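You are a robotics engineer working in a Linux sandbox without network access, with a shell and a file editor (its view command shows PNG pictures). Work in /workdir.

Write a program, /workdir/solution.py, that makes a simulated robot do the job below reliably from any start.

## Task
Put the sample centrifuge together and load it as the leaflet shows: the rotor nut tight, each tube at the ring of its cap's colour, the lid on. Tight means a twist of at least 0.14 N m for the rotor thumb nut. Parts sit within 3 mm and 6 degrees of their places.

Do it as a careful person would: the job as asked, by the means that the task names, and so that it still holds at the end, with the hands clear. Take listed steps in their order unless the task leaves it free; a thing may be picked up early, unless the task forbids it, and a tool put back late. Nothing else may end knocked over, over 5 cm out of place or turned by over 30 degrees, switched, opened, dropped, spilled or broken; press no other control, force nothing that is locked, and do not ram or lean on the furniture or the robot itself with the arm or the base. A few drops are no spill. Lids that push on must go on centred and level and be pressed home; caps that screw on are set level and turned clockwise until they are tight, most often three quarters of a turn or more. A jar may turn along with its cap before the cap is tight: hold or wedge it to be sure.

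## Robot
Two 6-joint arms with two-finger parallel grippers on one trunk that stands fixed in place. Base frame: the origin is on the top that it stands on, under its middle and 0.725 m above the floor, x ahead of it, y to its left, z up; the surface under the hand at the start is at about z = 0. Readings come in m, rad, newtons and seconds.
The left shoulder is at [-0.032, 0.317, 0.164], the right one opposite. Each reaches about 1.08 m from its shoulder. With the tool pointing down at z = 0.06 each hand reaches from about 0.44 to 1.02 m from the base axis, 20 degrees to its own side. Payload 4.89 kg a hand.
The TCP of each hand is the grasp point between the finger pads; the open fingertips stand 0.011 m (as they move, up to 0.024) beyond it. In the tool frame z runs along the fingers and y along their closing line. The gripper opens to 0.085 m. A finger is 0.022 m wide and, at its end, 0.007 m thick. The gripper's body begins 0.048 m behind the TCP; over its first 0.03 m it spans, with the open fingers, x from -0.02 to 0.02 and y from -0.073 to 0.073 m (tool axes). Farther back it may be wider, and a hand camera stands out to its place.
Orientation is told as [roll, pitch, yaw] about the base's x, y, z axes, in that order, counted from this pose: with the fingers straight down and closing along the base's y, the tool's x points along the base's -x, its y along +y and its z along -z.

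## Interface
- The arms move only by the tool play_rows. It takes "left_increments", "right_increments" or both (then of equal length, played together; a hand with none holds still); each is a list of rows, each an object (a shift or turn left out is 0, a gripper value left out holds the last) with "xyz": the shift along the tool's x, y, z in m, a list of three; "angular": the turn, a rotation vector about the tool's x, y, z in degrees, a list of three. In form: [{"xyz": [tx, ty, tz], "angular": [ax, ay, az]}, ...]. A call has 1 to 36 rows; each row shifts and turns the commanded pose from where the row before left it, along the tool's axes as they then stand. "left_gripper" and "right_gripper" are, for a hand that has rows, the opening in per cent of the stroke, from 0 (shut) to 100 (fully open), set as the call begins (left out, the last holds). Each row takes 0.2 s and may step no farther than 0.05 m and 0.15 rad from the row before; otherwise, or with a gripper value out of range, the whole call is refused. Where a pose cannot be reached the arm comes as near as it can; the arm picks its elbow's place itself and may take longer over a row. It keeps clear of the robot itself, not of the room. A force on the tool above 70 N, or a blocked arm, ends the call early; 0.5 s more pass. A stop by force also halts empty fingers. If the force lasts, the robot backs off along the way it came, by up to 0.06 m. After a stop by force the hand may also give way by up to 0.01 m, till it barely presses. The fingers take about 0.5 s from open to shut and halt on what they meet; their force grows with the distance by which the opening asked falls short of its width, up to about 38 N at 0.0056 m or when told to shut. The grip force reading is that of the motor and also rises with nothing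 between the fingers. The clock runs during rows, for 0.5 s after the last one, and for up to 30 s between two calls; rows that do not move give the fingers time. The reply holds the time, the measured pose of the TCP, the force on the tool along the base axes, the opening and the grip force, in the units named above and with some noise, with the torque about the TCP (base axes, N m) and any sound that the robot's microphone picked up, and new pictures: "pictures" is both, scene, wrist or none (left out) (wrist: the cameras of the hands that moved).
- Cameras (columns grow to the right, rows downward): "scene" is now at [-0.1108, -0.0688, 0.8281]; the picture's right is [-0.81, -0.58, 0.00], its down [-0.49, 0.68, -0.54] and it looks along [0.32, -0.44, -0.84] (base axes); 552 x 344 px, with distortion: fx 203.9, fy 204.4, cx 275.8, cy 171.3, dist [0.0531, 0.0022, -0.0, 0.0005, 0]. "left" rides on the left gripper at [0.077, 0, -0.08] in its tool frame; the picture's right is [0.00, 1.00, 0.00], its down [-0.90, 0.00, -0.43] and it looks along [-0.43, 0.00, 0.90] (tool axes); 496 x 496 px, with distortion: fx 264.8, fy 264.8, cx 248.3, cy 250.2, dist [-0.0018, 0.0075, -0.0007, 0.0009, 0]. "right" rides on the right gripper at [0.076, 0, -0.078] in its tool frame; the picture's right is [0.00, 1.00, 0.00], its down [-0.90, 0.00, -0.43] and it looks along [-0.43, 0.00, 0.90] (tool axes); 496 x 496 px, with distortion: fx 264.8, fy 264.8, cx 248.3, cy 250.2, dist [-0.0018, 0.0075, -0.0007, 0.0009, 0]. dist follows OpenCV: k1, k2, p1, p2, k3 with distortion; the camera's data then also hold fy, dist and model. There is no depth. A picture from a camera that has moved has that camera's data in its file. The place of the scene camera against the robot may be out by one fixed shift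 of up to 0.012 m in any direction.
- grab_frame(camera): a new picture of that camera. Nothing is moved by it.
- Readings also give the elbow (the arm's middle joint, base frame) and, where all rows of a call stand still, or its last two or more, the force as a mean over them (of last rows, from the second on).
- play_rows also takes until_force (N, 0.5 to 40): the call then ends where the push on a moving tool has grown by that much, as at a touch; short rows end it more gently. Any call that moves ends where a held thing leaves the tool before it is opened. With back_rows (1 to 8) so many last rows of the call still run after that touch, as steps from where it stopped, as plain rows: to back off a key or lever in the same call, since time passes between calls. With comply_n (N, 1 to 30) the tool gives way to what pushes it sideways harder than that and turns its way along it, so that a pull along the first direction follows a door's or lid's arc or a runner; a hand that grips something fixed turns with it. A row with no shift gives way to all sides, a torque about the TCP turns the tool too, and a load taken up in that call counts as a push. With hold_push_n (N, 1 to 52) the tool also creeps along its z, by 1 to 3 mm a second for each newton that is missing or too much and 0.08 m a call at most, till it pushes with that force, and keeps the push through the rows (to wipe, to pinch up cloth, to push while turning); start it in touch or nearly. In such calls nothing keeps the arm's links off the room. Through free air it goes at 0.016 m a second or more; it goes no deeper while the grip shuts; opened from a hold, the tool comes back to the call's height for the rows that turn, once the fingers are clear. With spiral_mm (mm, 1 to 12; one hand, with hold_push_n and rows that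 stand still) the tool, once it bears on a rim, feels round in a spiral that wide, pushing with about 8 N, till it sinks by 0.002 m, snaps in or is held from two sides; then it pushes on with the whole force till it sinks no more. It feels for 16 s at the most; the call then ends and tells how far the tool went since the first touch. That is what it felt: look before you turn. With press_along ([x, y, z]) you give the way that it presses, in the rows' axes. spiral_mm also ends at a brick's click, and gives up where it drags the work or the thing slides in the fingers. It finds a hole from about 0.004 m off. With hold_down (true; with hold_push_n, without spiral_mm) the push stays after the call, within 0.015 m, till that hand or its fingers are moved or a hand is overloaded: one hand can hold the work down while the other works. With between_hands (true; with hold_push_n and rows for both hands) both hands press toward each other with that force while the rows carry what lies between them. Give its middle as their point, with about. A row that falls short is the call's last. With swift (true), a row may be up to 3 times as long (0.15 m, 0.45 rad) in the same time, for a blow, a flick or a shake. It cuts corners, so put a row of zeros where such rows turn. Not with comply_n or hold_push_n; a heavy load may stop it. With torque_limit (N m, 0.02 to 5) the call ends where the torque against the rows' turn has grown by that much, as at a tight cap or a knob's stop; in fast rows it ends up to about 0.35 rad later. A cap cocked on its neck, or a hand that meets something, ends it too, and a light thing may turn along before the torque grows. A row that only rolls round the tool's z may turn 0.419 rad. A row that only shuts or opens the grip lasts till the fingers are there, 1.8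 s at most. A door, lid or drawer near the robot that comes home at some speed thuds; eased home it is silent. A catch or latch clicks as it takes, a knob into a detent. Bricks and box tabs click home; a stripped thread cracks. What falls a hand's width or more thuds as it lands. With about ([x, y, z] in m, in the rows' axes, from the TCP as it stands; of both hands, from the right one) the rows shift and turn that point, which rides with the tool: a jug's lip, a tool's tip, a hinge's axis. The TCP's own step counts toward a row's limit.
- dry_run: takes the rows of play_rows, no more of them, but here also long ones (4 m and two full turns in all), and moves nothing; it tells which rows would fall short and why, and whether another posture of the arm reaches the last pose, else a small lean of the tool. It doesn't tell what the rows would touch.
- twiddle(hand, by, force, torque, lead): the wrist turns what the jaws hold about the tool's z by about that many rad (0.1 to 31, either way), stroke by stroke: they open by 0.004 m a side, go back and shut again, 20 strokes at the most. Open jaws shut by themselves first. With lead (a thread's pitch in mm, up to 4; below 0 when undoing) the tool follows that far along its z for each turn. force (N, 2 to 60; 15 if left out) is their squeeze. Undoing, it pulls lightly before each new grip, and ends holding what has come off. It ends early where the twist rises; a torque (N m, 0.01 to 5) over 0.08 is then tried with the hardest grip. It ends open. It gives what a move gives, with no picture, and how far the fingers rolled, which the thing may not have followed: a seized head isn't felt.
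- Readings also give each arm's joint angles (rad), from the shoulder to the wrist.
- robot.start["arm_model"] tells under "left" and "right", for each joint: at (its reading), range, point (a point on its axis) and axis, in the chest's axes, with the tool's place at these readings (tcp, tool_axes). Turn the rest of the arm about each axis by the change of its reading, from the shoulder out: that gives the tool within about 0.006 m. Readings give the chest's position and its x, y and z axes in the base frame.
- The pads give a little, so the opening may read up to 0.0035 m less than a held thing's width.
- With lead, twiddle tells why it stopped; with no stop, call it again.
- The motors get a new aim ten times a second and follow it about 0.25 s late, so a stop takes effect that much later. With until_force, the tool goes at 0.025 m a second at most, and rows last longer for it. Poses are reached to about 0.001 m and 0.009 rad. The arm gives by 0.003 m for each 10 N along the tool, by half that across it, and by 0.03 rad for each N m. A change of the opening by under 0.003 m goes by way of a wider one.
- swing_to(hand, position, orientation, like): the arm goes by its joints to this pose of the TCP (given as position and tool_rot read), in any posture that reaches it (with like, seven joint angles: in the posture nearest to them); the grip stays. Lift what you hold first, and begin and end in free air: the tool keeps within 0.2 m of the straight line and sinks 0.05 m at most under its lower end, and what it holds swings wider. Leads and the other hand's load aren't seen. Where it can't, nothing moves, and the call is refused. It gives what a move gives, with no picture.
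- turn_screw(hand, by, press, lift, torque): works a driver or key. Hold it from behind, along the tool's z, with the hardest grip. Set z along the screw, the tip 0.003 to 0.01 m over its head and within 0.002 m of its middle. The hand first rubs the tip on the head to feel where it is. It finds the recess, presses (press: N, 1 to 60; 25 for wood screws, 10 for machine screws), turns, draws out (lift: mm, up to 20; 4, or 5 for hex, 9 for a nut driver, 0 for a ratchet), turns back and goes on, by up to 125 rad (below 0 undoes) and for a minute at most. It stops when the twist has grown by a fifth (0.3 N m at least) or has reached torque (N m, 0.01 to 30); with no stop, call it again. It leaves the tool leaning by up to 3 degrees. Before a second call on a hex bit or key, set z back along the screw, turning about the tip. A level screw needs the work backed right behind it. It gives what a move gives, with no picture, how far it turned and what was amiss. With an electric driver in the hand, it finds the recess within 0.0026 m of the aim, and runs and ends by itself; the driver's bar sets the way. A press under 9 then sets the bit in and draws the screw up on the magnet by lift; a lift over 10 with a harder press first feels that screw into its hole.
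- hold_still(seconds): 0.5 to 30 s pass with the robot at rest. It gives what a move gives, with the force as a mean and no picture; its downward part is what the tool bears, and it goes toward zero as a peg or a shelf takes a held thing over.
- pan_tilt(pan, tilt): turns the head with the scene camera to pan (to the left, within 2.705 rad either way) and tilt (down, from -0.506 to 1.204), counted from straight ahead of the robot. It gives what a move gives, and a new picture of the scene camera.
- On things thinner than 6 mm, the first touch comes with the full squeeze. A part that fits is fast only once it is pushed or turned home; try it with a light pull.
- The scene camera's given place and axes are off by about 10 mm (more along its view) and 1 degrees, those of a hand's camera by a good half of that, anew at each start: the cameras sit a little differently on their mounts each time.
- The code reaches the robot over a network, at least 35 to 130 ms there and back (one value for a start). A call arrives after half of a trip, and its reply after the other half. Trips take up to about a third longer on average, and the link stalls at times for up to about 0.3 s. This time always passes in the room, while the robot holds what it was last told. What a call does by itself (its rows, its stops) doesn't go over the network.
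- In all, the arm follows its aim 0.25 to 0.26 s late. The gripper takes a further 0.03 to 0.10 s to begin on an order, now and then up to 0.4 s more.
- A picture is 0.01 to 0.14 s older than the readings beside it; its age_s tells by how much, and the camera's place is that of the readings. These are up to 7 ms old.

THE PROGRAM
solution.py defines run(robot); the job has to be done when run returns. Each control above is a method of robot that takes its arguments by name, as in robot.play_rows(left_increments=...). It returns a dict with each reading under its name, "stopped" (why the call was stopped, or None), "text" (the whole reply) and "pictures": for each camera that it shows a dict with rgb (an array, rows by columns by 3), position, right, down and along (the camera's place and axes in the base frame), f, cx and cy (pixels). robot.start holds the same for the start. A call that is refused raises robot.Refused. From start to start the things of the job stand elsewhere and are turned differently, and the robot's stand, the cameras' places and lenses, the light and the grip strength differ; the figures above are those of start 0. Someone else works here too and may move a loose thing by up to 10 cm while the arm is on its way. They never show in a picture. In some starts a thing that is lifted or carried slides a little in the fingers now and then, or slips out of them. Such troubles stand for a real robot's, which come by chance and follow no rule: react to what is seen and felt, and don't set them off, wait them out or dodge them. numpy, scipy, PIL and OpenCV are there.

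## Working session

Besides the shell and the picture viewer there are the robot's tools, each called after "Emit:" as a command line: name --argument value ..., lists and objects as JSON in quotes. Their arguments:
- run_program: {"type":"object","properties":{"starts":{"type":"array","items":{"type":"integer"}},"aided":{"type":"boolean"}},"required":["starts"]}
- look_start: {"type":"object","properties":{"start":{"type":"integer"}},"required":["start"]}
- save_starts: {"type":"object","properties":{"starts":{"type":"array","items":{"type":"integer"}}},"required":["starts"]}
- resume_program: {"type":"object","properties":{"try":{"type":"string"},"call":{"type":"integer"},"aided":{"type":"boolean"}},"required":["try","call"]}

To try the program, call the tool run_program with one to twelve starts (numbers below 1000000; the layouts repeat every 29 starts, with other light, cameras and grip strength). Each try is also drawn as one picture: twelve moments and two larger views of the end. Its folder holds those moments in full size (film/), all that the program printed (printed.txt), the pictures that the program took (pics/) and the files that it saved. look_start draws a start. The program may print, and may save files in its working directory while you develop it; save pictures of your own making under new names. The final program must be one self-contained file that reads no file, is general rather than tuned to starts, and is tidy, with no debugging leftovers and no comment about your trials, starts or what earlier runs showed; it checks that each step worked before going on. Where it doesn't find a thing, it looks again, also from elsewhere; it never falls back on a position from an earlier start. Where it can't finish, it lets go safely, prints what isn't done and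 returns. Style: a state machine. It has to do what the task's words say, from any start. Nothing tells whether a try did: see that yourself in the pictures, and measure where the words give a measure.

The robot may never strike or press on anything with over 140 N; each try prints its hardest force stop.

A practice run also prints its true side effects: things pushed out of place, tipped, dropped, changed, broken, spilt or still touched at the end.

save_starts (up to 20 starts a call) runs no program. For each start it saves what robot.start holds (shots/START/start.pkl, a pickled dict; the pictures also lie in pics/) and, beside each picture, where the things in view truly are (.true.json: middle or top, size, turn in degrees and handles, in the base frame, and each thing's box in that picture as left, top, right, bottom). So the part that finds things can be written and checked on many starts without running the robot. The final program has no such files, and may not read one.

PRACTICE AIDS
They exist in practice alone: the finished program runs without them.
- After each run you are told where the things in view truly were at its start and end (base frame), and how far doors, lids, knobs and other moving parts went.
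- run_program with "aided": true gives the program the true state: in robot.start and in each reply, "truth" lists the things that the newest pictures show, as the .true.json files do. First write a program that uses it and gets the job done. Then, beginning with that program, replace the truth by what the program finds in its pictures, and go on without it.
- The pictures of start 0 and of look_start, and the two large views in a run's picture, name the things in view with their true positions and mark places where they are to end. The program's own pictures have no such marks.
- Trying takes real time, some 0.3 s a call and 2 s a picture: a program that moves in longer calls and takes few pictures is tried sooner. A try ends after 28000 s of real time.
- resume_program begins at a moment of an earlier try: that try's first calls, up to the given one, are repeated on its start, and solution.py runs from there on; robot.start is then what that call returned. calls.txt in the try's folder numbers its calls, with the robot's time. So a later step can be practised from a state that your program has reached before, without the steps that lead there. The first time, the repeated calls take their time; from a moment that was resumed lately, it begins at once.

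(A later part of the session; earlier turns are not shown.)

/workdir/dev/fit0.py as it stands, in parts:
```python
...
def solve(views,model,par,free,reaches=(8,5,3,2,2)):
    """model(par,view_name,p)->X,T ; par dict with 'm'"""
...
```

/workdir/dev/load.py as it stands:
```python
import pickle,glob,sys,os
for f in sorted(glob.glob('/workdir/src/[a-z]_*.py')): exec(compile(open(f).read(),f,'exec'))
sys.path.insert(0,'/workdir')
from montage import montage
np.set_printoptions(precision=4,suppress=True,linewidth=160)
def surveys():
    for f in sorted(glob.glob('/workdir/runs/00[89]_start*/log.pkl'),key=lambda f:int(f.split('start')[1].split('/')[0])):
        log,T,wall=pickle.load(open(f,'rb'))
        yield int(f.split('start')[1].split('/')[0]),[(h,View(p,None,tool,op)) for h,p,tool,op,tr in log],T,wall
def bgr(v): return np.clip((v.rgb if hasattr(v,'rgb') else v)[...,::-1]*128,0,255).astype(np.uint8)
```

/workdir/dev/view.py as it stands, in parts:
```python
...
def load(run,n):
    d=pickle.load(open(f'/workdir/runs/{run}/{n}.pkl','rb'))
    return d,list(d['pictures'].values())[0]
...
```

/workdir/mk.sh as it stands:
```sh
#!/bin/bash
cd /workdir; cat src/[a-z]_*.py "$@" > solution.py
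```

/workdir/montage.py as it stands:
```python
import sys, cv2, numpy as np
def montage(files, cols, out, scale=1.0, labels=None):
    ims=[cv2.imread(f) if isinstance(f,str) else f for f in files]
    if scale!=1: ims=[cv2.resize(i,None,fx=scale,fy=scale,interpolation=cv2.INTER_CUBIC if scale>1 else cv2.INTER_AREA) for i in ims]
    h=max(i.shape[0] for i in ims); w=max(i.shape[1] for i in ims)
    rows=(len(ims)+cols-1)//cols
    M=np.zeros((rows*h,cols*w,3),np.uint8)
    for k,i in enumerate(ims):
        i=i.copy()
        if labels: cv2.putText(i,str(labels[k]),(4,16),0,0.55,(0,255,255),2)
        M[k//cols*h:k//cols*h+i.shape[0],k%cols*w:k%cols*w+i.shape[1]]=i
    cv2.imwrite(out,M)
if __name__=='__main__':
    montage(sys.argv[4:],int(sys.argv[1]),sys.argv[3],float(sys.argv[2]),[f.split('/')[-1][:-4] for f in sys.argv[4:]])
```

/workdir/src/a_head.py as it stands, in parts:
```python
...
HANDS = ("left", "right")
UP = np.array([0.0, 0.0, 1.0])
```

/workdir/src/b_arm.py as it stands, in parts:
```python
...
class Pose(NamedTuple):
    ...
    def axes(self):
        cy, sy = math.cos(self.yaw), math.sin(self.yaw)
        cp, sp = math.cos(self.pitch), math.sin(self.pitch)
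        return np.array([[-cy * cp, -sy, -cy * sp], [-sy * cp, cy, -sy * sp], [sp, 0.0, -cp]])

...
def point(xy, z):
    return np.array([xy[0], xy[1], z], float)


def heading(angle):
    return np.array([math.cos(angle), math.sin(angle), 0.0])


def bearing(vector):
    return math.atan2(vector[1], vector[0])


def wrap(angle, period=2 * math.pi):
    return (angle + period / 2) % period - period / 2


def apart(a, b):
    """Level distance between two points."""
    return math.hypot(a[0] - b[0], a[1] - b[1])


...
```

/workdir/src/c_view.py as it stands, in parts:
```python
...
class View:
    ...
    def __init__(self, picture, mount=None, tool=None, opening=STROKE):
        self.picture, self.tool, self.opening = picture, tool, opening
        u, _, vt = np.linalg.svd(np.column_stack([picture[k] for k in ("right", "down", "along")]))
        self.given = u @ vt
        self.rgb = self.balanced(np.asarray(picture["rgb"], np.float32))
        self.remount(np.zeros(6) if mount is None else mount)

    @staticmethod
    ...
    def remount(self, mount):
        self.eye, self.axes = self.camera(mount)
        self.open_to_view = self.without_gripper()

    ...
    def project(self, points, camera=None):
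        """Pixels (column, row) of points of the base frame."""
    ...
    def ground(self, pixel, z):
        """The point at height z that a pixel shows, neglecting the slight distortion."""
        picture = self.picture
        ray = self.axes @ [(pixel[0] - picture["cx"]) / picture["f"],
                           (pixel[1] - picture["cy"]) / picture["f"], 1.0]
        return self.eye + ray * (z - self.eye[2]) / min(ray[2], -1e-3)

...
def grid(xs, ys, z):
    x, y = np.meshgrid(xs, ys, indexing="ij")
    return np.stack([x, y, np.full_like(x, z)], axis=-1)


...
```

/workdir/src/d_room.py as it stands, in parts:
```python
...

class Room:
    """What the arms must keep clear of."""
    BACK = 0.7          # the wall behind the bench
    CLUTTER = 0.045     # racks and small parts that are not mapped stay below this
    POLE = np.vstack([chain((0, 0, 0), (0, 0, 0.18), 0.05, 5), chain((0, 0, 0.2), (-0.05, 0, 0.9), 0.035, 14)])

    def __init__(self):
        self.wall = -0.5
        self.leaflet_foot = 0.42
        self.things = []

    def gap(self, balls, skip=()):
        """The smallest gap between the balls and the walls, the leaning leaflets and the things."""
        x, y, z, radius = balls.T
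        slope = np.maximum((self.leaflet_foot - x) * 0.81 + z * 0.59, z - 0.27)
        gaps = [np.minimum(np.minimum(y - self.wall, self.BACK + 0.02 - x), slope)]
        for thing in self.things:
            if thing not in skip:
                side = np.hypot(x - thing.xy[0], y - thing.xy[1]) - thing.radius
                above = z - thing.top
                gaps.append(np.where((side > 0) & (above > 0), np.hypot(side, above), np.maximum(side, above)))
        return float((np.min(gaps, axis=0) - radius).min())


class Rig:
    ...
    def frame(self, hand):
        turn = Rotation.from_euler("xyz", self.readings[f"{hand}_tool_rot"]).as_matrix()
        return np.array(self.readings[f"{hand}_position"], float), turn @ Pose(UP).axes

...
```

View /workdir/m.png

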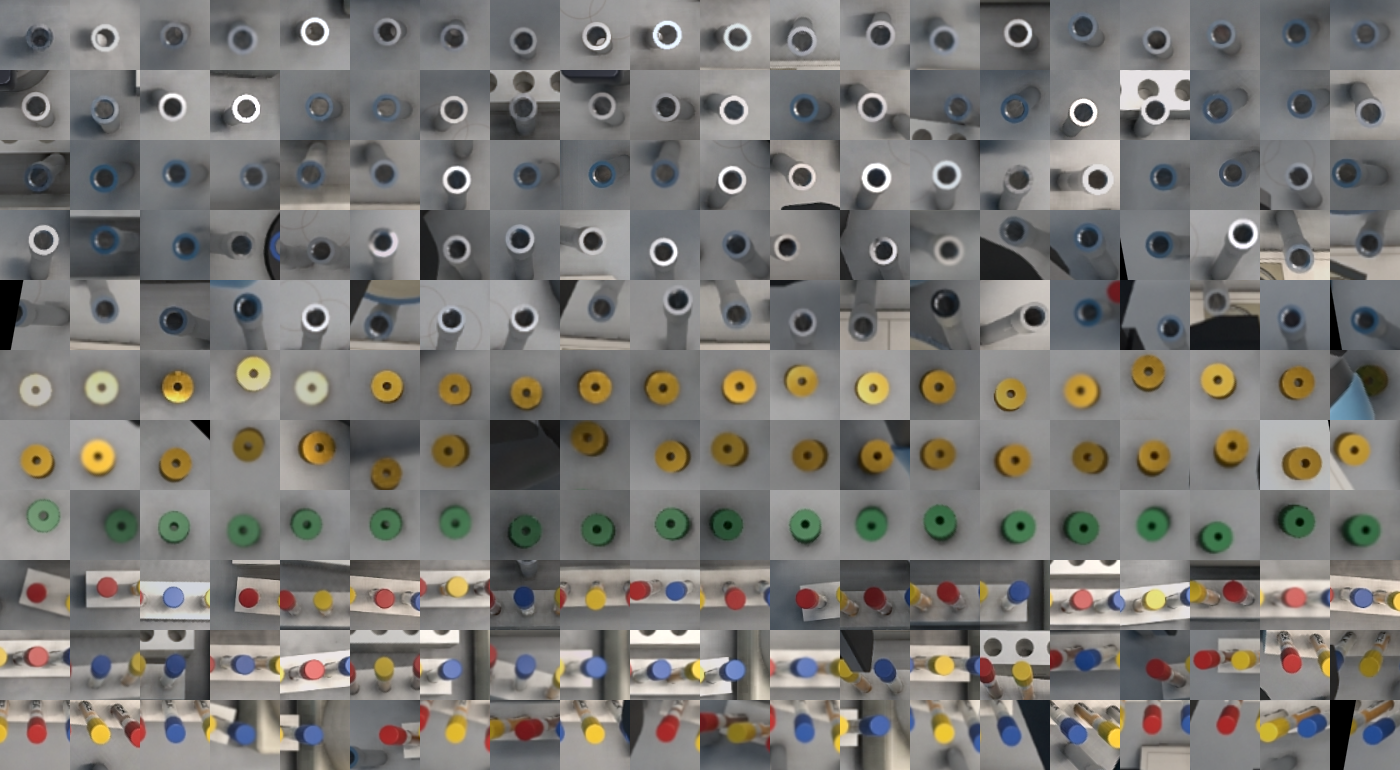

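```bash
cd /workdir && cat > src/c_view.py.new <<'E'
E
rm src/c_view.py.new
cat > src/ca_parts.py <<'E'


# ---------------------------------------------------------------- the parts

TOP, NEAR, FAR = 0, 1, -1       # a circle shows all round, or only on its side toward or away from the camera
RING_PITCH = 0.0475             # distance of the rotor's rings from its axis
RING_ANGLES = np.radians([90, 270, 30, 210, 150, 330])      # from the slot, in opposite pairs
HUES = {"red": (0.0, 0.45), "yellow": (0.85, 0.42), "green": (2.4, 0.6), "blue": (3.9, 0.45)}


@dataclass(frozen=True, eq=False)
class Kind:
    """A sort of part. Heights count from its underside."""
    name: str
    count: int
    radius: float
    height: float
    circles: tuple              # radius, height and side of each round edge
    width: float = 0.0          # between the fingers
    hold: float = 0.0           # height of the middle of the grip
    bite: float = 0.0           # how far the fingertips reach past that
    floor: float = -1.0         # height of what the fingertips must stay above
    stands: float = 0.0         # z of the underside at the start
    enters: float = 0.0         # z of the underside where it first meets its seat
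    sits: float = 0.0           # z of the underside when it is home


BASE = Kind("base", 1, 0.089, 0.103, ((0.0787, 0.1024, TOP), (0.0838, 0.1024, TOP), (0.0199, 0.049, NEAR)))
ROTOR = Kind("rotor", 1, 0.067, 0.026, ((0.0666, 0.007, FAR), (0.0666, 0.0, NEAR)),
             width=0.034, hold=0.018, bite=0.0085, floor=0.008, enters=0.154, sits=0.103)
WASHER = Kind("washer", 1, 0.016, 0.009, ((0.016, 0.009, TOP), (0.0044, 0.009, TOP), (0.016, 0.0, NEAR)),
              width=0.0315, hold=0.005, bite=0.004, floor=0.0, enters=0.154, sits=0.129)
NUT = Kind("nut", 1, 0.016, 0.016, ((0.016, 0.016, TOP), (0.0044, 0.016, TOP), (0.016, 0.0, NEAR)),
           width=0.032, hold=0.009, bite=0.007, floor=0.0, enters=0.154, sits=0.138)
BUCKET = Kind("bucket", 6, 0.0142, 0.063, ((0.0142, 0.063, TOP), (0.0097, 0.063, TOP)),
              width=0.028, hold=0.058, bite=0.009, enters=0.111, sits=0.0575)
TUBE = Kind("tube", 6, 0.01, 0.1, ((0.01, 0.1, TOP), (0.01, 0.084, NEAR)),
            width=0.0204, hold=0.092, bite=0.012, stands=0.006, enters=0.1205, sits=0.062)
LID = Kind("lid", 1, 0.089, 0.1, ((0.0885, 0.0, NEAR), (0.0885, 0.007, NEAR), (0.0845, 0.0, FAR),
                                  (0.0845, 0.007, FAR), (0.0134, 0.1, FAR)),
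           width=0.028, hold=0.088, bite=0.011, floor=0.074, enters=0.103, sits=0.095)
KINDS = (BASE, ROTOR, WASHER, NUT, BUCKET, TUBE, LID)


class Place(NamedTuple):
    """Where a part is: the middle of its underside, and its axes as columns."""
    origin: np.ndarray
    axes: np.ndarray

    @classmethod
    def upright(cls, xy, z, yaw=0.0):
        return cls(point(xy, z), Rotation.from_rotvec(yaw * UP).as_matrix())

    @property
    def yaw(self):
        return bearing(self.axes[:, 0])

    def at(self, local):
        """Points of the part in the frame that the place is given in."""
        return np.asarray(local) @ self.axes.T + self.origin

    def within(self, frame):
        return Place((self.origin - frame.origin) @ frame.axes, frame.axes.T @ self.axes)

    def carried_by(self, frame):
        return Place(frame.at(self.origin), frame.axes @ self.axes)

    def changed(self, change):
        """Shifted along and turned about its own axes."""
        return Place(self.at(change[:3]), self.axes @ Rotation.from_rotvec(change[3:]).as_matrix())


def ring_middles():
    return np.array([point(RING_PITCH * heading(angle), 0.0078) for angle in RING_ANGLES])


def circle(radius, z, count=24):
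    angles = (np.arange(count) + 0.5) * 2 * math.pi / count
    return np.column_stack([radius * np.cos(angles), radius * np.sin(angles), np.full(count, z)])


def outline(kind, eye):
    """Points and tangents of a part's edges, as they show to an eye given in the part's frame."""
    points, tangents = [], []
    for radius, z, side in kind.circles:
        outward = circle(1.0, 0.0, 60 if radius > 0.05 else 28 if radius > 0.006 else 12)
        rim = radius * outward + z * UP
        facing = ((eye - rim) * outward).sum(1) / np.linalg.norm(eye - rim, axis=1)
        shown = {TOP: facing < 2, NEAR: facing > 0.1, FAR: facing < 0.0}[side]
        points.append(rim[shown])
        tangents.append(np.cross(UP, outward[shown]))
    if kind is ROTOR:
        points += [middle + circle(0.0181, 0.0) for middle in ring_middles()]
        tangents += [np.cross(UP, circle(1.0, 0.0))] * len(RING_ANGLES)
    return np.vstack(points), np.vstack(tangents)
E
cat > src/cb_fit.py <<'E'


# ---------------------------------------------------------------- measuring by edges

class Fit(NamedTuple):
    place: Place
    mount: np.ndarray
    match: float        # share of the outline in view that lies on edges of the pictures
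    shown: float        # share of the outline that is in view


def nearest_edges(view, camera, points, tangents, reach):
    """For points of an outline: the edge pixel across each, the normal there, and two masks."""
    pixels = view.project(points, camera)
    along = view.project(points + 1e-4 * tangents, camera) - pixels
    normals = along[:, ::-1] * (-1, 1) / (np.linalg.norm(along, axis=1, keepdims=True) + 1e-9)
    steps = np.arange(-reach - 1.5, reach + 1.6, 0.25)
    across = (pixels[:, None] + steps[:, None] * normals[:, None]).astype(np.float32)
    colours = cv2.remap(view.tones, across[..., 0], across[..., 1], cv2.INTER_LINEAR)
    slopes, steps = np.linalg.norm(colours[:, 8:] - colours[:, :-8], axis=2), steps[4:-4]
    before, here, after = slopes[:, :-4], slopes[:, 2:-2], slopes[:, 4:]
    crests = np.where((here >= before) & (here >= after), here * (1 - 0.6 * (steps[2:-2] / reach) ** 2), 0)
    best = (np.arange(len(points)), crests.argmax(axis=1))
    bend = np.minimum(before[best] - 2 * here[best] + after[best], -1e-9)
    offsets = steps[2:-2][best[1]] + np.clip(0.25 * (before[best] - after[best]) / bend, -0.25, 0.25)
    shown = view.free(pixels)
    return pixels + offsets[:, None] * normals, normals, shown, shown & (crests[best] > 0.03)


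def fit(views, kind, place, slack, mount_slack=None, reaches=(4, 2.5, 1.5)):
    """Fit a part's outline to pictures.

    slack tells how far the place may be off, in shifts along and turns about the part's axes.
    With mount_slack, the mount of the camera that took all the pictures is fitted too.
    """
    slack = np.concatenate([slack, np.zeros(6) if mount_slack is None else mount_slack])
    free = np.flatnonzero(slack)

    def model(values):
        change = np.zeros(12)
        change[free] = values * slack[free]
        return place.changed(change[:6]), [view.mount + change[6:] for view in views]

    def misses(values, matches):
        guess, mounts = model(values)
        return np.concatenate([((view.project(guess.at(points), view.camera(mount)) - pixels) * normals).sum(1)
                               for view, mount, (points, pixels, normals) in zip(views, mounts, matches)])

    values = np.zeros(len(free))
    for reach in reaches:
        guess, mounts = model(values)
        matches, shown = [], []
        for view, mount in zip(views, mounts):
            camera = view.camera(mount)
            points, tangents = outline(kind, (camera[0] - guess.origin) @ guess.axes)
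            pixels, normals, seen, found = nearest_edges(view, camera, guess.at(points), tangents @ guess.axes.T, reach)
            matches.append((points[found], pixels[found], normals[found]))
            shown.extend(seen)
        for _ in range(4 if len(free) else 0):
            miss = misses(values, matches)
            slopes = np.column_stack([misses(values + step, matches) - miss for step in 1e-3 * np.eye(len(free))]) / 1e-3
            weights = 1 / ((reach / 4) ** 2 + miss ** 2)
            values = values - np.linalg.solve(slopes.T * weights @ slopes + np.eye(len(free)),
                                              slopes.T * weights @ miss + values)
    guess, mounts = model(values)
    on_edge = np.abs(misses(values, matches)) < 0.7
    return Fit(guess, mounts[0], on_edge.sum() / max(sum(shown), 1), float(np.mean(shown)))
E
python3 - <<'E'
import re
p='/workdir/src/c_view.py'; s=open(p).read()
s=s.replace("""        self.remount(np.zeros(6) if mount is None else mount)
""","""        self.tones = cv2.GaussianBlur(np.sqrt(self.rgb + 0.05), (0, 0), 0.7)
        self.remount(np.zeros(6) if mount is None else mount)
""")
s=s.replace("""        self.eye, self.axes = self.camera(mount)
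""","""        self.mount = mount
        self.eye, self.axes = self.camera(mount)
""")
open(p,'w').write(s)
E
sed -i 's/\[a-z\]_\*.py/[a-z]*_*.py/' dev/load.py; sed -i 's/cat src\/\[a-z\]_\*.py/cat $(LC_ALL=C ls src\/*.py)/' mk.sh
cd dev; cat > t6.py <<'E'
from load import *
import time
M={}
for s,views,T,wall in surveys():
    ro=[(c,t) for (n,c),t in T.items() if n=='rotor'][0]
    for h in HANDS:
        vs=[v for hh,v in views[8:] if hh==h]
        if len(vs)<2: print(s,h,'few',len(vs)); continue
        t0=time.time()
        pl=Place.upright(ro[0],0,math.radians(ro[1]['yaw']))
        f=fit(vs,ROTOR,pl,[.003,.003,.001,0,0,.03],[.005]*3+[.012]*3,reaches=(12,8,5,3,2,1.5))
        for hh,v in views:
            if hh==h: v.remount(f.mount)
        per=np.array([[*fit([v],ROTOR,f.place,[.003,.003,0,0,0,.03]).place.origin[:2]] for v in vs])
        print(s,h,len(vs),'off',np.round((f.place.origin-pl.origin)*1e3,1),'yaw %.1f'%math.degrees(f.place.yaw-pl.yaw),'m',np.round(f.mount[:3]*1e3,1),np.round(np.degrees(f.mount[3:]),2),'match %.2f shown %.2f'%(f.match,f.shown),'sd',np.round(per.std(0)*1e3,2),'%.1fs'%(time.time()-t0))
        M[s,h]=f.mount
pickle.dump(M,open('mounts.pkl','wb'))
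E
python3 t6.py
```

```text
0 left 4 off [-0.8  0.6 -0.8] yaw -0.0 m [ 1.5 -3.2 -8.1] [-0.43 -0.53  0.75] match 0.94 shown 1.00 sd [0.05 0.03] 0.4s
0 right 5 off [0.3 1.3 0.5] yaw 0.5 m [ -2.1  -0.1 -17.8] [-0.15  1.28 -0.34] match 0.94 shown 1.00 sd [0.02 0.05] 0.5s
1 left 2 off [-0.8 -0.5 -0.3] yaw 0.2 m [ 3.5 -0.9 -9.9] [ 0.1  -0.09  0.21] match 0.96 shown 1.00 sd [0.01 0.  ] 0.2s
1 right 5 off [-1.1  0.6  0.3] yaw 0.2 m [-1.  -2.3 -2.5] [-0.4   0.16 -0.22] match 0.95 shown 1.00 sd [0.05 0.06] 0.6s
3 left 5 off [ 0.4 -1.3 -0. ] yaw -0.5 m [ -4.1   3.9 -11.8] [ 0.07 -0.06 -0.25] match 0.96 shown 1.00 sd [0.02 0.03] 0.6s
3 right 5 off [-0.7 -0.9  0.6] yaw -0.5 m [ 4.2 -0.2 -1.7] [-0.01  0.21 -0.14] match 0.96 shown 1.00 sd [0.07 0.07] 0.5s
4 left 5 off [-0.2 -1.4 -0.3] yaw 0.5 m [-5.2 -0.6  3.1] [ 0.27 -0.08 -0.44] match 0.93 shown 1.00 sd [0.05 0.08] 0.5s
4 right 5 off [-0.2 -0.2  0. ] yaw -0.3 m [ 6.1 -2.3  1. ] [-0.36 -0.36 -0.04] match 0.95 shown 1.00 sd [0.09 0.04] 0.5s
5 left 5 off [-0.5  0.6  0.1] yaw -0.3 m [-2.3 -2.   4.8] [0.29 1.01 0.19] match 0.95 shown 1.00 sd [0.07 0.1 ] 0.6s
5 right 5 off [0.5 0.8 0.3] yaw -0.5 m [ 0.4 -1.1  9. ] [-0.49  0.24  0.13] match 0.92 shown 1.00 sd [0.16 0.05] 0.5s
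9 left 5 off [-0.4  0.7  0.4] yaw 0.3 m [ -3.2   4.4 -11.2] [ 0.28  0.11 -0.31] match 0.96 shown 1.00 sd [0.07 0.11] 0.5s
9 right 5 off [0.5 0.3 0.5] yaw -0.1 m [  4.    3.6 -12.4] [ 0.52 -0.23 -0.56] match 0.95 shown 1.00 sd [0.08 0.08] 0.4s
11 left 5 off [ 1.1  1.1 -0.3] yaw 0.2 m [ 2.8 -2.4  9.1] [ 0.16 -0.29 -0.06] match 0.95 shown 1.00 sd [0.09 0.04] 0.6s
11 right 5 off [ 1.8 -0.2  0.3] yaw 0.3 m [-1.7 -1.5 -8.4] [-0.21  0.16  0.35] match 0.95 shown 1.00 sd [0.05 0.09] 0.6s
13 left 5 off [-0.7 -0.  -1.2] yaw 1.5 m [ 0.7  7.8 -1.9] [ 2.44  1.05 -1.16] match 0.22 shown 1.00 sd [0.34 0.31] 0.5s
13 right 5 off [-1.   1.2  0.8] yaw -0.5 m [ 7.8  4.8 -8.9] [-0.22 -0.38  0.41] match 0.92 shown 1.00 sd [0.08 0.07] 0.5s
17 left 5 off [-0.1  0.7 -0.1] yaw 0.6 m [-0.6 -3.  -7.3] [ 0.01  0.1  -0.33] match 0.95 shown 1.00 sd [0.1  0.12] 0.7s
17 right 5 off [ 0.7 -0.4  0.4] yaw 0.1 m [ 0.4 -2.1 -6.7] [-0.88  0.28  0.49] match 0.95 shown 1.00 sd [0.08 0.1 ] 0.6s
19 left 5 off [1.4 0.8 0.2] yaw -0.1 m [-1.3 -5.6 -0.8] [-1.01 -0.18  0.64] match 0.95 shown 1.00 sd [0.1  0.08] 0.6s
19 right 5 off [0.9 0.7 0.4] yaw -2.5 m [ 1.3  3.  -9.2] [ 1.13 -1.69  2.74] match 0.24 shown 1.00 sd [0.31 0.67] 0.6s
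20 left 5 off [ 0.7 -0.5 -1.2] yaw -0.6 m [ 1.6 -4.8 -3.6] [-2.73 -0.16  0.27] match 0.22 shown 1.00 sd [0.48 0.34] 0.4s
20 right 5 off [ 0.5 -1.   0.7] yaw 0.4 m [ -1.8  -2.8 -10.5] [-0.59 -0.42 -0.12] match 0.94 shown 1.00 sd [0.06 0.05] 0.6s
21 left 5 off [-0.8  0.9 -0.1] yaw 0.6 m [  4.2   4.4 -16.3] [ 0.64 -0.1  -0.66] match 0.94 shown 1.00 sd [0.07 0.17] 0.6s
21 right 5 off [0.6 0.9 0.5] yaw -0.2 m [ 1.1 -1.3  9.9] [ 0.83  0.05 -0.37] match 0.94 shown 1.00 sd [0.07 0.03] 0.6s
22 left 4 off [-0.4 -1.3  0.2] yaw -0.5 m [ 1.6  4.1 -2. ] [-0.1  -0.02  0.2 ] match 0.95 shown 1.00 sd [0.09 0.11] 0.5s
22 right 5 off [-1.2 -0.2  0.7] yaw 0.1 m [0.2 2.2 6.8] [-0.28  0.22 -0.43] match 0.95 shown 1.00 sd [0.09 0.07] 0.6s
23 left 5 off [ 0.7 -0.5 -0.2] yaw -0.4 m [-2.4 -3.6 -2. ] [ 0.03  0.25 -0.01] match 0.94 shown 1.00 sd [0.03 0.05] 0.8s
23 right 5 off [-0.3 -1.4  0.6] yaw -0.3 m [  1.1   1.7 -12.8] [ 0.26 -0.51  0.2 ] match 0.95 shown 1.00 sd [0.06 0.07] 0.7s
```

```bash
cd /workdir && cat > src/cc_find.py <<'E'


# ---------------------------------------------------------------- finding the parts

@dataclass(eq=False)
class Thing:
    """A part on the bench."""
    kind: Kind
    place: Place
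    score: float
    colour: str = ""

    @property
    def xy(self):
        return self.place.origin[:2]


def chroma(rgb):
    """Hue angle and saturation."""
    red, green, blue = np.moveaxis(rgb, -1, 0)
    return np.arctan2(0.866 * (green - blue), red - (green + blue) / 2), 1 - rgb.min(-1) / (rgb.max(-1) + 0.02)


def tinted(rgb, colour, least=0.3):
    hue, saturation = chroma(rgb)
    middle, spread = HUES[colour]
    return (np.abs(wrap(hue - middle)) < spread) & (saturation > least)


def band(view, middle, inner, outer, count=24):
    """Colours on a level annulus, by radius and angle."""
    return view.colours(middle + np.linspace(inner, outer, 3)[:, None, None] * circle(1.0, 0.0, count))[0]


def edge_field(view, points, step):
    """The doubled direction of the edges in a level plane, of length near 1 where they are clear."""
    pixels = view.project(points).astype(np.float32)
    tones = cv2.remap(view.tones, pixels[..., 0], pixels[..., 1], cv2.INTER_LINEAR)
    along_x, along_y = (cv2.Sobel(tones, cv2.CV_32F, *order, scale=1 / 8) for order in ((0, 1), (1, 0)))
    real, imaginary = (along_x ** 2 - along_y ** 2).sum(2), (2 * along_x * along_y).sum(2)
    weight = view.free(pixels) / (np.hypot(real, imaginary) + (0.012 * math.sqrt(step / 0.001)) ** 2)
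    return real * weight, imaginary * weight


def roundness(field, radius, spread):
    """At each cell, how well the edges follow a circle round it. Lengths are in cells."""
    reach = math.ceil(radius + 2 * spread)
    x, y = np.mgrid[-reach:reach + 1, -reach:reach + 1]
    ring = np.exp(-0.5 * ((np.hypot(x, y) - radius) / spread) ** 2)
    angle = 2 * np.arctan2(y, x)
    return sum(cv2.filter2D(part, -1, (ring * wave(angle) / ring.sum()).astype(np.float32),
                            borderType=cv2.BORDER_CONSTANT) for part, wave in zip(field, (np.cos, np.sin)))
E
cd dev; cat > t7.py <<'E'
from load import *
M=pickle.load(open('mounts.pkl','rb'))
bad={(13,'left'),(19,'right'),(20,'left')}
from collections import defaultdict
S=defaultdict(list)
for s,views,T,wall in surveys():
    for h,v in views:
        if (s,h) in bad: continue
        v.remount(M[s,h])
        for (n,c),t in T.items():
            def add(k,mid,a,b):
                if np.linalg.norm(v.eye-mid)>0.5 or not v.free(v.project(mid+circle(b+.003,0))).all(): return
                rgb=np.median(band(v,mid,a,b).reshape(-1,3),0); S[k].append((*chroma(rgb),rgb.max()))
            if 'capped' in n: add(n,point(c,.106),.002,.007)
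            if n=='clamp washer': add(n,point(c,.009),.007,.013)
            if n=='rotor thumb nut': add(n,point(c,.016),.007,.013)
            if n=='steel bucket': add('b in',point(c,.063),.002,.007); add('b rim',point(c,.063),.011,.013)
            if n=='dome lid': add('knob',point(c,.1),.002,.01); add('lidtop',point(c,.073),.03,.06)
            if n=='centrifuge base': add('floor',point(c,.049),.03,.05); add('post',point(c,.102),.008,.011)
            if 'filter' in n and 'wheel' not in n: add(n,point(c,.018),.009,.011)
            if n=='rotor':
                pl=Place.upright(c,0,math.radians(t['yaw']))
                for k,m in enumerate(pl.at(ring_middles())): add('ring%d'%(k//2),m,.014,.0165)
                add('disc',point(c,.007),.022,.027)
for k,a in sorted(S.items()):
    a=np.array(a); a[:,0]=np.where(a[:,0]<-1,a[:,0]+2*np.pi,a[:,0]); print('%-20s'%k,len(a),*[np.round(np.percentile(a[:,i],[0,5,50,95,100]),2) for i in range(3)])
E
python3 t7.py
```

```text
b in                 199 [-0.83  0.05  3.65  4.26  5.1 ] [0.04 0.04 0.1  0.26 0.46] [0.25 0.29 0.42 0.71 1.28]
b rim                195 [-0.97 -0.36  3.72  4.41  5.25] [0.02 0.02 0.09 0.41 0.57] [0.36 0.69 1.04 1.96 2.34]
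blue capped tube     75 [3.82 3.84 3.9  3.97 3.99] [0.33 0.38 0.56 0.73 0.76] [0.7  0.89 1.26 1.54 1.63]
blue filter          29 [3.8  3.82 3.87 3.94 3.95] [0.36 0.38 0.55 0.62 0.64] [0.65 0.7  0.95 1.1  1.2 ]
clamp washer         89 [0.7  0.72 0.75 1.01 1.5 ] [0.08 0.49 0.72 0.76 0.81] [0.32 0.46 1.09 1.62 1.95]
disc                 158 [-0.93 -0.56  0.24  4.43  5.2 ] [0.07 0.07 0.1  0.15 0.27] [0.18 0.23 0.42 0.79 1.05]
floor                24 [-0.39  0.63  0.7   1.43  3.15] [0.03 0.05 0.15 0.18 0.19] [0.64 0.77 1.34 1.65 1.67]
green filter         10 [2.08 2.09 2.13 2.2  2.21] [0.38 0.39 0.42 0.46 0.48] [0.51 0.53 0.72 0.86 0.87]
knob                 24 [-0.86 -0.47  4.02  4.89  5.09] [0.06 0.06 0.07 0.14 0.18] [0.29 0.29 0.41 0.57 0.65]
lidtop               17 [3.52 3.53 3.6  3.66 3.66] [0.09 0.09 0.12 0.14 0.14] [0.73 0.74 0.87 0.97 0.97]
orange filter        4 [0.36 0.37 0.38 0.43 0.44] [0.68 0.68 0.69 0.7  0.7 ] [1.08 1.08 1.1  1.14 1.14]
post                 32 [0.   0.14 0.43 0.63 3.86] [0.08 0.08 0.12 0.17 0.18] [0.25 0.3  0.45 0.7  0.87]
purple filter        24 [4.66 4.66 4.76 4.79 4.81] [0.27 0.32 0.43 0.51 0.52] [0.59 0.61 0.85 0.98 1.01]
red capped tube      73 [-0.05 -0.03  0.01  0.05  0.06] [0.48 0.52 0.71 0.77 0.79] [0.63 0.79 1.19 1.63 1.84]
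red filter           23 [0.01 0.01 0.03 0.03 0.04] [0.46 0.56 0.65 0.68 0.71] [0.7  0.73 0.98 1.18 1.24]
ring0                317 [-0.03  0.01  0.02  0.04  4.72] [0.08 0.55 0.63 0.72 0.75] [0.38 0.73 1.14 1.47 1.72]
ring1                327 [0.8  0.81 0.84 1.01 3.94] [0.13 0.47 0.67 0.76 0.79] [0.39 0.99 1.44 1.79 2.2 ]
ring2                322 [3.16 3.85 3.9  3.94 3.98] [0.1  0.45 0.55 0.66 0.72] [0.46 0.69 1.02 1.3  1.6 ]
rotor thumb nut      91 [2.21 2.25 2.32 2.37 2.4 ] [0.31 0.36 0.47 0.52 0.55] [0.6  0.67 0.93 1.17 1.35]
teal filter          9 [3.13 3.14 3.16 3.18 3.18] [0.45 0.45 0.52 0.56 0.56] [0.63 0.64 0.76 0.86 0.88]
white filter         17 [0.05 0.23 0.51 3.11 3.45] [0.03 0.03 0.05 0.07 0.09] [0.68 0.87 1.3  1.59 1.65]
yellow capped tube   78 [0.78 0.81 0.85 0.99 1.09] [0.32 0.53 0.73 0.81 0.85] [0.88 1.06 1.6  1.96 2.06]
yellow filter        7 [0.81 0.81 0.83 0.84 0.84] [0.62 0.63 0.67 0.69 0.7 ] [1.01 1.07 1.23 1.55 1.63]
```

```bash
cd /workdir && cat >> src/cc_find.py <<'E'


def brightness(colours):
    return float(np.median(colours.mean(-1)))


def ramp(value, low, high):
    return float(np.clip((value - low) / (high - low), 0, 1))


def rotor_pattern(view, origin):
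    """The yaw of the slot, which lies across the red rings, and how well the rings' colours fit it."""
    yaws = np.radians(np.arange(0, 180, 3))
    rims = ring_middles()[:, None] + circle(0.015, 0.0, 12)
    points = np.array([Place.upright(origin, origin[2], yaw).at(rims) for yaw in yaws])
    colours = view.colours(points.reshape(len(yaws), -1, 3))[0].reshape(len(yaws), 3, -1, 3)
    shares = np.mean([tinted(colours[:, pair], colour).mean(1) for pair, colour in enumerate(RING_COLOURS[::2])], axis=0)
    weights = np.maximum(shares - 0.7 * shares.max(), 0)
    return float(np.angle(weights @ np.exp(2j * yaws)) / 2), float(shares.max())


def likeness(view, kind, origin):
    """How well the colours fit this kind of part, from 0 to 1, and a tube's colour."""
    top = origin + kind.height * UP
    if kind is ROTOR:
        return ramp(rotor_pattern(view, origin)[1], 0.15, 0.4), ""
    if kind is TUBE:
        cap = band(view, top, 0.001, 0.007)
        share, colour = max((tinted(cap, colour, 0.25).mean(), colour) for colour in RING_COLOURS)
        return ramp(share, 0.5, 0.9), colour
    if kind is NUT:
        return ramp(tinted(band(view, top, 0.0065, 0.0135), "green", 0.2).mean(), 0.5, 0.9), ""
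    if kind is WASHER:
        face = band(view, top, 0.0065, 0.0135)
        glare = ramp(brightness(face) / brightness(band(view, top, 0.021, 0.026)), 1.1, 1.3) * (face.std() < 0.25)
        return max(ramp(tinted(face, "yellow", 0.2).mean(), 0.5, 0.9), 0.8 * glare), ""
    if kind is BUCKET:
        inside, rim = band(view, top, 0.002, 0.0075), band(view, top, 0.011, 0.013)
        painted = max(tinted(part, colour).mean() for part in (inside, rim) for colour in ("red", "yellow", "green"))
        contrast = max(brightness(rim), brightness(band(view, top, 0.017, 0.022))) / (brightness(inside) + 0.01)
        return ramp(contrast, 1.0, 1.4) * ramp(painted, 0.5, 0.2) * ramp(np.median(chroma(inside)[1]), 0.6, 0.45), ""
    dark, wide = band(view, top, 0.007, 0.011), band(view, origin + 0.06 * UP, 0.035, 0.055)
    warmth = float(np.median((wide[..., 0] - wide[..., 2]) / (wide.mean(-1) + 0.01)))
    tone = ramp(warmth, -0.03, 0.03) if kind is BASE else ramp(warmth, 0.06, 0.0)
    return tone * ramp(brightness(wide) / (brightness(dark) + 0.01), 1.1, 1.5), ""


def find(view, kind, middle=None, reach=0.42, z=None):
    """Upright parts of one kind that a picture seems to show, within reach of the middle, best first."""
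    z = kind.stands if z is None else z
    middle = view.ground((248, 220), z) if middle is None else middle
    step = 0.002 if kind.radius > 0.05 else 0.001
    span = np.arange(-reach - kind.radius - 0.004, reach + kind.radius + 0.005, step)
    xs, ys = middle[0] + span, middle[1] + span
    xs = xs[(xs > BENCH[0] - kind.radius) & (xs < BENCH[1] + kind.radius)]
    if len(xs) < 3:
        return []
    fields = {height: edge_field(view, grid(xs, ys, z + height), step) for height in {mark[1] for mark in kind.marks}}
    scores = sum(share * roundness(fields[height], radius / step, 0.9) for radius, height, share in kind.marks)
    peaks = np.argwhere((scores == maximum_filter(scores, int(kind.radius / step) | 1)) & (scores > 0.22))
    things = []
    for i, j in peaks[np.argsort(-scores[tuple(peaks.T)])][:80]:
        origin = np.array([xs[i], ys[j], z])
        if apart(origin, middle) <= reach and np.linalg.norm(origin - view.eye) < 0.62:
            like, colour = likeness(view, kind, origin)
            if like * scores[i, j] > 0.2:
                yaw = rotor_pattern(view, origin)[0] if kind is ROTOR else 0.0
                things.append(Thing(kind, Place.upright(origin, z, yaw), like * float(scores[i, j]), colour))
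    return sorted(things, key=lambda thing: -thing.score)
E
python3 - <<'E'
p='/workdir/src/ca_parts.py'; s=open(p).read()
a=s.index('@dataclass(frozen=True'); b=s.index('KINDS =')
s=s[:a]+'''@dataclass(frozen=True, eq=False)
class Kind:
    """A sort of part. Heights count from its underside."""
    name: str
    count: int
    radius: float
    height: float
    marks: tuple                # circles to find it by: radius, height, weight
    circles: tuple              # edges to measure it by: radius, height, side
    width: float = 0.0          # between the fingers
    hold: float = 0.0           # height of the middle of the grip
    bite: float = 0.0           # how far the fingertips reach past that
    floor: float = -1.0         # height of what the fingertips must stay above
    stands: float = 0.0         # z of the underside at the start
    enters: float = 0.0         # z of the underside where it first meets its seat
    sits: float = 0.0           # z of the underside when it is home


BASE = Kind("base", 1, 0.089, 0.103,
            marks=((0.0787, 0.1024, 0.35), (0.0838, 0.1024, 0.35), (0.0199, 0.049, 0.3)),
            circles=((0.0787, 0.1024, TOP), (0.0838, 0.1024, TOP), (0.0199, 0.049, NEAR)))
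ROTOR = Kind("rotor", 1, 0.067, 0.026,
             marks=((0.0666, 0.005, 1.0),),
             circles=((0.0666, 0.007, FAR), (0.0666, 0.0, NEAR)),
             width=0.034, hold=0.018, bite=0.0085, floor=0.008, enters=0.154, sits=0.103)
WASHER = Kind("washer", 1, 0.016, 0.009,
              marks=((0.0158, 0.009, 0.55), (0.0044, 0.009, 0.45)),
              circles=((0.0158, 0.009, TOP), (0.0044, 0.009, TOP), (0.0158, 0.0, NEAR)),
              width=0.0315, hold=0.005, bite=0.004, floor=0.0, enters=0.154, sits=0.129)
NUT = Kind("nut", 1, 0.016, 0.016,
           marks=((0.0158, 0.016, 0.55), (0.0044, 0.016, 0.45)),
           circles=((0.0158, 0.016, TOP), (0.0044, 0.016, TOP), (0.0158, 0.0, NEAR)),
           width=0.032, hold=0.009, bite=0.007, floor=0.0, enters=0.154, sits=0.138)
BUCKET = Kind("bucket", 6, 0.0142, 0.063,
              marks=((0.0142, 0.063, 0.5), (0.0095, 0.063, 0.5)),
              circles=((0.0142, 0.063, TOP), (0.0097, 0.063, TOP)),
              width=0.028, hold=0.058, bite=0.009, enters=0.111, sits=0.0575)
TUBE = Kind("tube", 6, 0.01, 0.1,
            marks=((0.01, 0.1, 1.0),),
            circles=((0.01, 0.1, TOP), (0.01, 0.084, NEAR)),
            width=0.0204, hold=0.092, bite=0.012, stands=0.006, enters=0.1205, sits=0.062)
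LID = Kind("lid", 1, 0.089, 0.1,
           marks=((0.0865, 0.004, 0.4), (0.0875, 0.073, 0.25), (0.0134, 0.1, 0.35)),
           circles=((0.0885, 0.0, NEAR), (0.0885, 0.007, NEAR), (0.0845, 0.0, FAR), (0.0845, 0.007, FAR),
                    (0.0134, 0.1, FAR)),
           width=0.028, hold=0.088, bite=0.011, floor=0.074, enters=0.103, sits=0.095)
'''+s[b:]
s=s.replace('''HUES =''','''RING_COLOURS = ("red", "red", "yellow", "yellow", "blue", "blue")
BENCH = (-0.07, 0.64)           # the range of x in which parts can lie
HUES =''')
s=s.replace('''{"red": (0.0, 0.45), "yellow": (0.85, 0.42), "green": (2.4, 0.6), "blue": (3.9, 0.45)}''','''{"red": (0.0, 0.25), "yellow": (0.85, 0.3), "green": (2.3, 0.35), "blue": (3.9, 0.3)}''')
open(p,'w').write(s)
p='/workdir/src/d_room.py'; s=open(p).read()
a=s.index('@dataclass(eq=False)'); b=s.index('class Room')
s=s[:a]+s[b:]
open(p,'w').write(s)
E
cd dev; cat > t8.py <<'E'
from load import *
import time
M=pickle.load(open('mounts.pkl','rb'))
bad={(13,'left'),(19,'right'),(20,'left')}
NAME={'base':'centrifuge base','rotor':'rotor','washer':'clamp washer','nut':'rotor thumb nut','bucket':'steel bucket','tube':'capped tube','lid':'dome lid'}
R=[]
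t0=time.time(); nv=0
for s,views,T,wall in surveys():
    for i,(h,v) in enumerate(views[:8]):
        if (s,h) in bad: continue
        v.remount(M[s,h]); nv+=1
        for k in KINDS:
            tr=[c for (n,c),t in T.items() if n==NAME[k.name] or k is TUBE and 'capped' in n]
            if k is BASE and not tr: continue
            F=find(v,k)
            def patch(c): return bgr(v.colours(grid(c[0]+np.linspace(-2.4,2.4,70)*max(k.radius*.6,.015),c[1]+np.linspace(-2.4,2.4,70)*max(k.radius*.6,.015),k.height+k.stands))[0])
            for f in F:
                d=min(apart(f.xy,c) for c in tr)
                R.append((k.name,'T' if d<0.006 else 'F',f.score,s,i,f.xy,patch(f.xy)))
            for c in tr:
                top=point(c,k.height)
                if not any(apart(f.xy,c)<0.006 for f in F) and np.linalg.norm(v.eye-top)<0.45 and v.free(v.project(top+circle(k.radius,0))).all():
                    R.append((k.name,'M',0,s,i,c,patch(c)))
print((time.time()-t0)/nv)
pickle.dump(R,open('det.pkl','wb'))
L=[];lab=[]
for k in KINDS:
    g=lambda c:[r for r in R if r[0]==k.name and r[1]==c]
    print(k.name,'true',len(g('T')),np.round(np.percentile([r[2] for r in g('T')],[5,25,50,95]),2),'miss',len(g('M')),'false',len(g('F')),np.round(sorted([r[2] for r in g('F')])[::-1][:10],2))
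    for r in sorted(g('F'),key=lambda r:-r[2])[:12 if k is not BUCKET else 32]: L.append(r[6]); lab.append('%.2f'%r[2])
    for r in g('M')[:8]: L.append(r[6]); lab.append('M')
    while len(L)%20: L.append(np.zeros((70,70,3),np.uint8)); lab.append('')
montage(L,20,'/workdir/m.png',1,lab)
E
python3 t8.py
```

```text
Traceback (most recent call last):
  File "/workdir/dev/t8.py", line 15, in <module>
    F=find(v,k)
  File "/workdir/src/cc_find.py", line 117, in find
    like, colour = likeness(view, kind, origin)
                   ~~~~~~~~^^^^^^^^^^^^^^^^^^^^
  File "/workdir/src/cc_find.py", line 87, in likeness
    glare = ramp(brightness(face) / brightness(band(view, top, 0.021, 0.026)), 1.1, 1.3) * (face.std() < 0.25)
                 ~~~~~~~~~~~~~~~~~^~~~~~~~~~~~~~~~~~~~~~~~~~~~~~~~~~~~~~~~~~~
ZeroDivisionError: float division by zero
```

View /workdir/m.png

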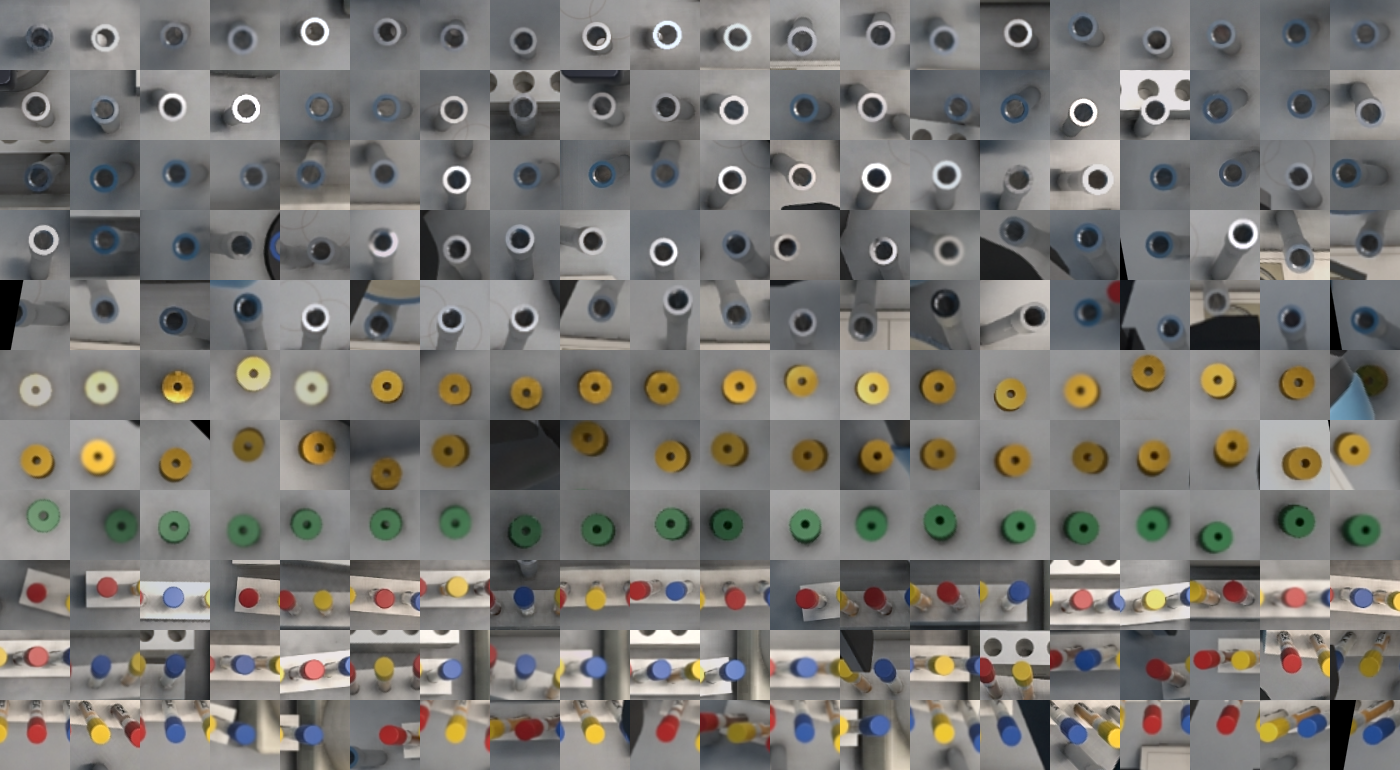

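```bash
cd /workdir && python3 - <<'E'
p='/workdir/src/cc_find.py'; s=open(p).read()
s=s.replace("return float(np.median(colours.mean(-1)))","return float(np.median(colours.mean(-1))) + 0.01")
s=s.replace("(brightness(inside) + 0.01)","brightness(inside)").replace("(brightness(dark) + 0.01)","brightness(dark)")
open(p,'w').write(s)
E
cd dev; python3 t8.py
```

```text
3.0822721023370723
base true 50 [0.24 0.36 0.48 0.71] miss 0 false 23 [0.4  0.38 0.36 0.34 0.32 0.32 0.31 0.31 0.29 0.27]
rotor true 57 [0.33 0.54 0.89 0.91] miss 0 false 11 [0.34 0.28 0.28 0.28 0.25 0.25 0.23 0.22 0.21 0.21]
washer true 47 [0.7  0.89 0.94 0.97] miss 0 false 453 [0.75 0.74 0.74 0.74 0.72 0.72 0.72 0.71 0.7  0.7 ]
nut true 50 [0.85 0.89 0.91 0.93] miss 0 false 25 [0.5  0.49 0.48 0.46 0.46 0.46 0.46 0.43 0.43 0.41]
bucket true 214 [0.43 0.74 0.81 0.98] miss 2 false 1521 [0.85 0.84 0.8  0.78 0.78 0.77 0.77 0.77 0.77 0.77]
tube true 238 [0.74 0.83 0.88 0.96] miss 0 false 281 [0.97 0.96 0.96 0.95 0.95 0.95 0.95 0.95 0.95 0.94]
lid true 38 [0.3  0.37 0.65 0.77] miss 0 false 211 [0.66 0.45 0.42 0.37 0.37 0.37 0.37 0.37 0.37 0.36]
```

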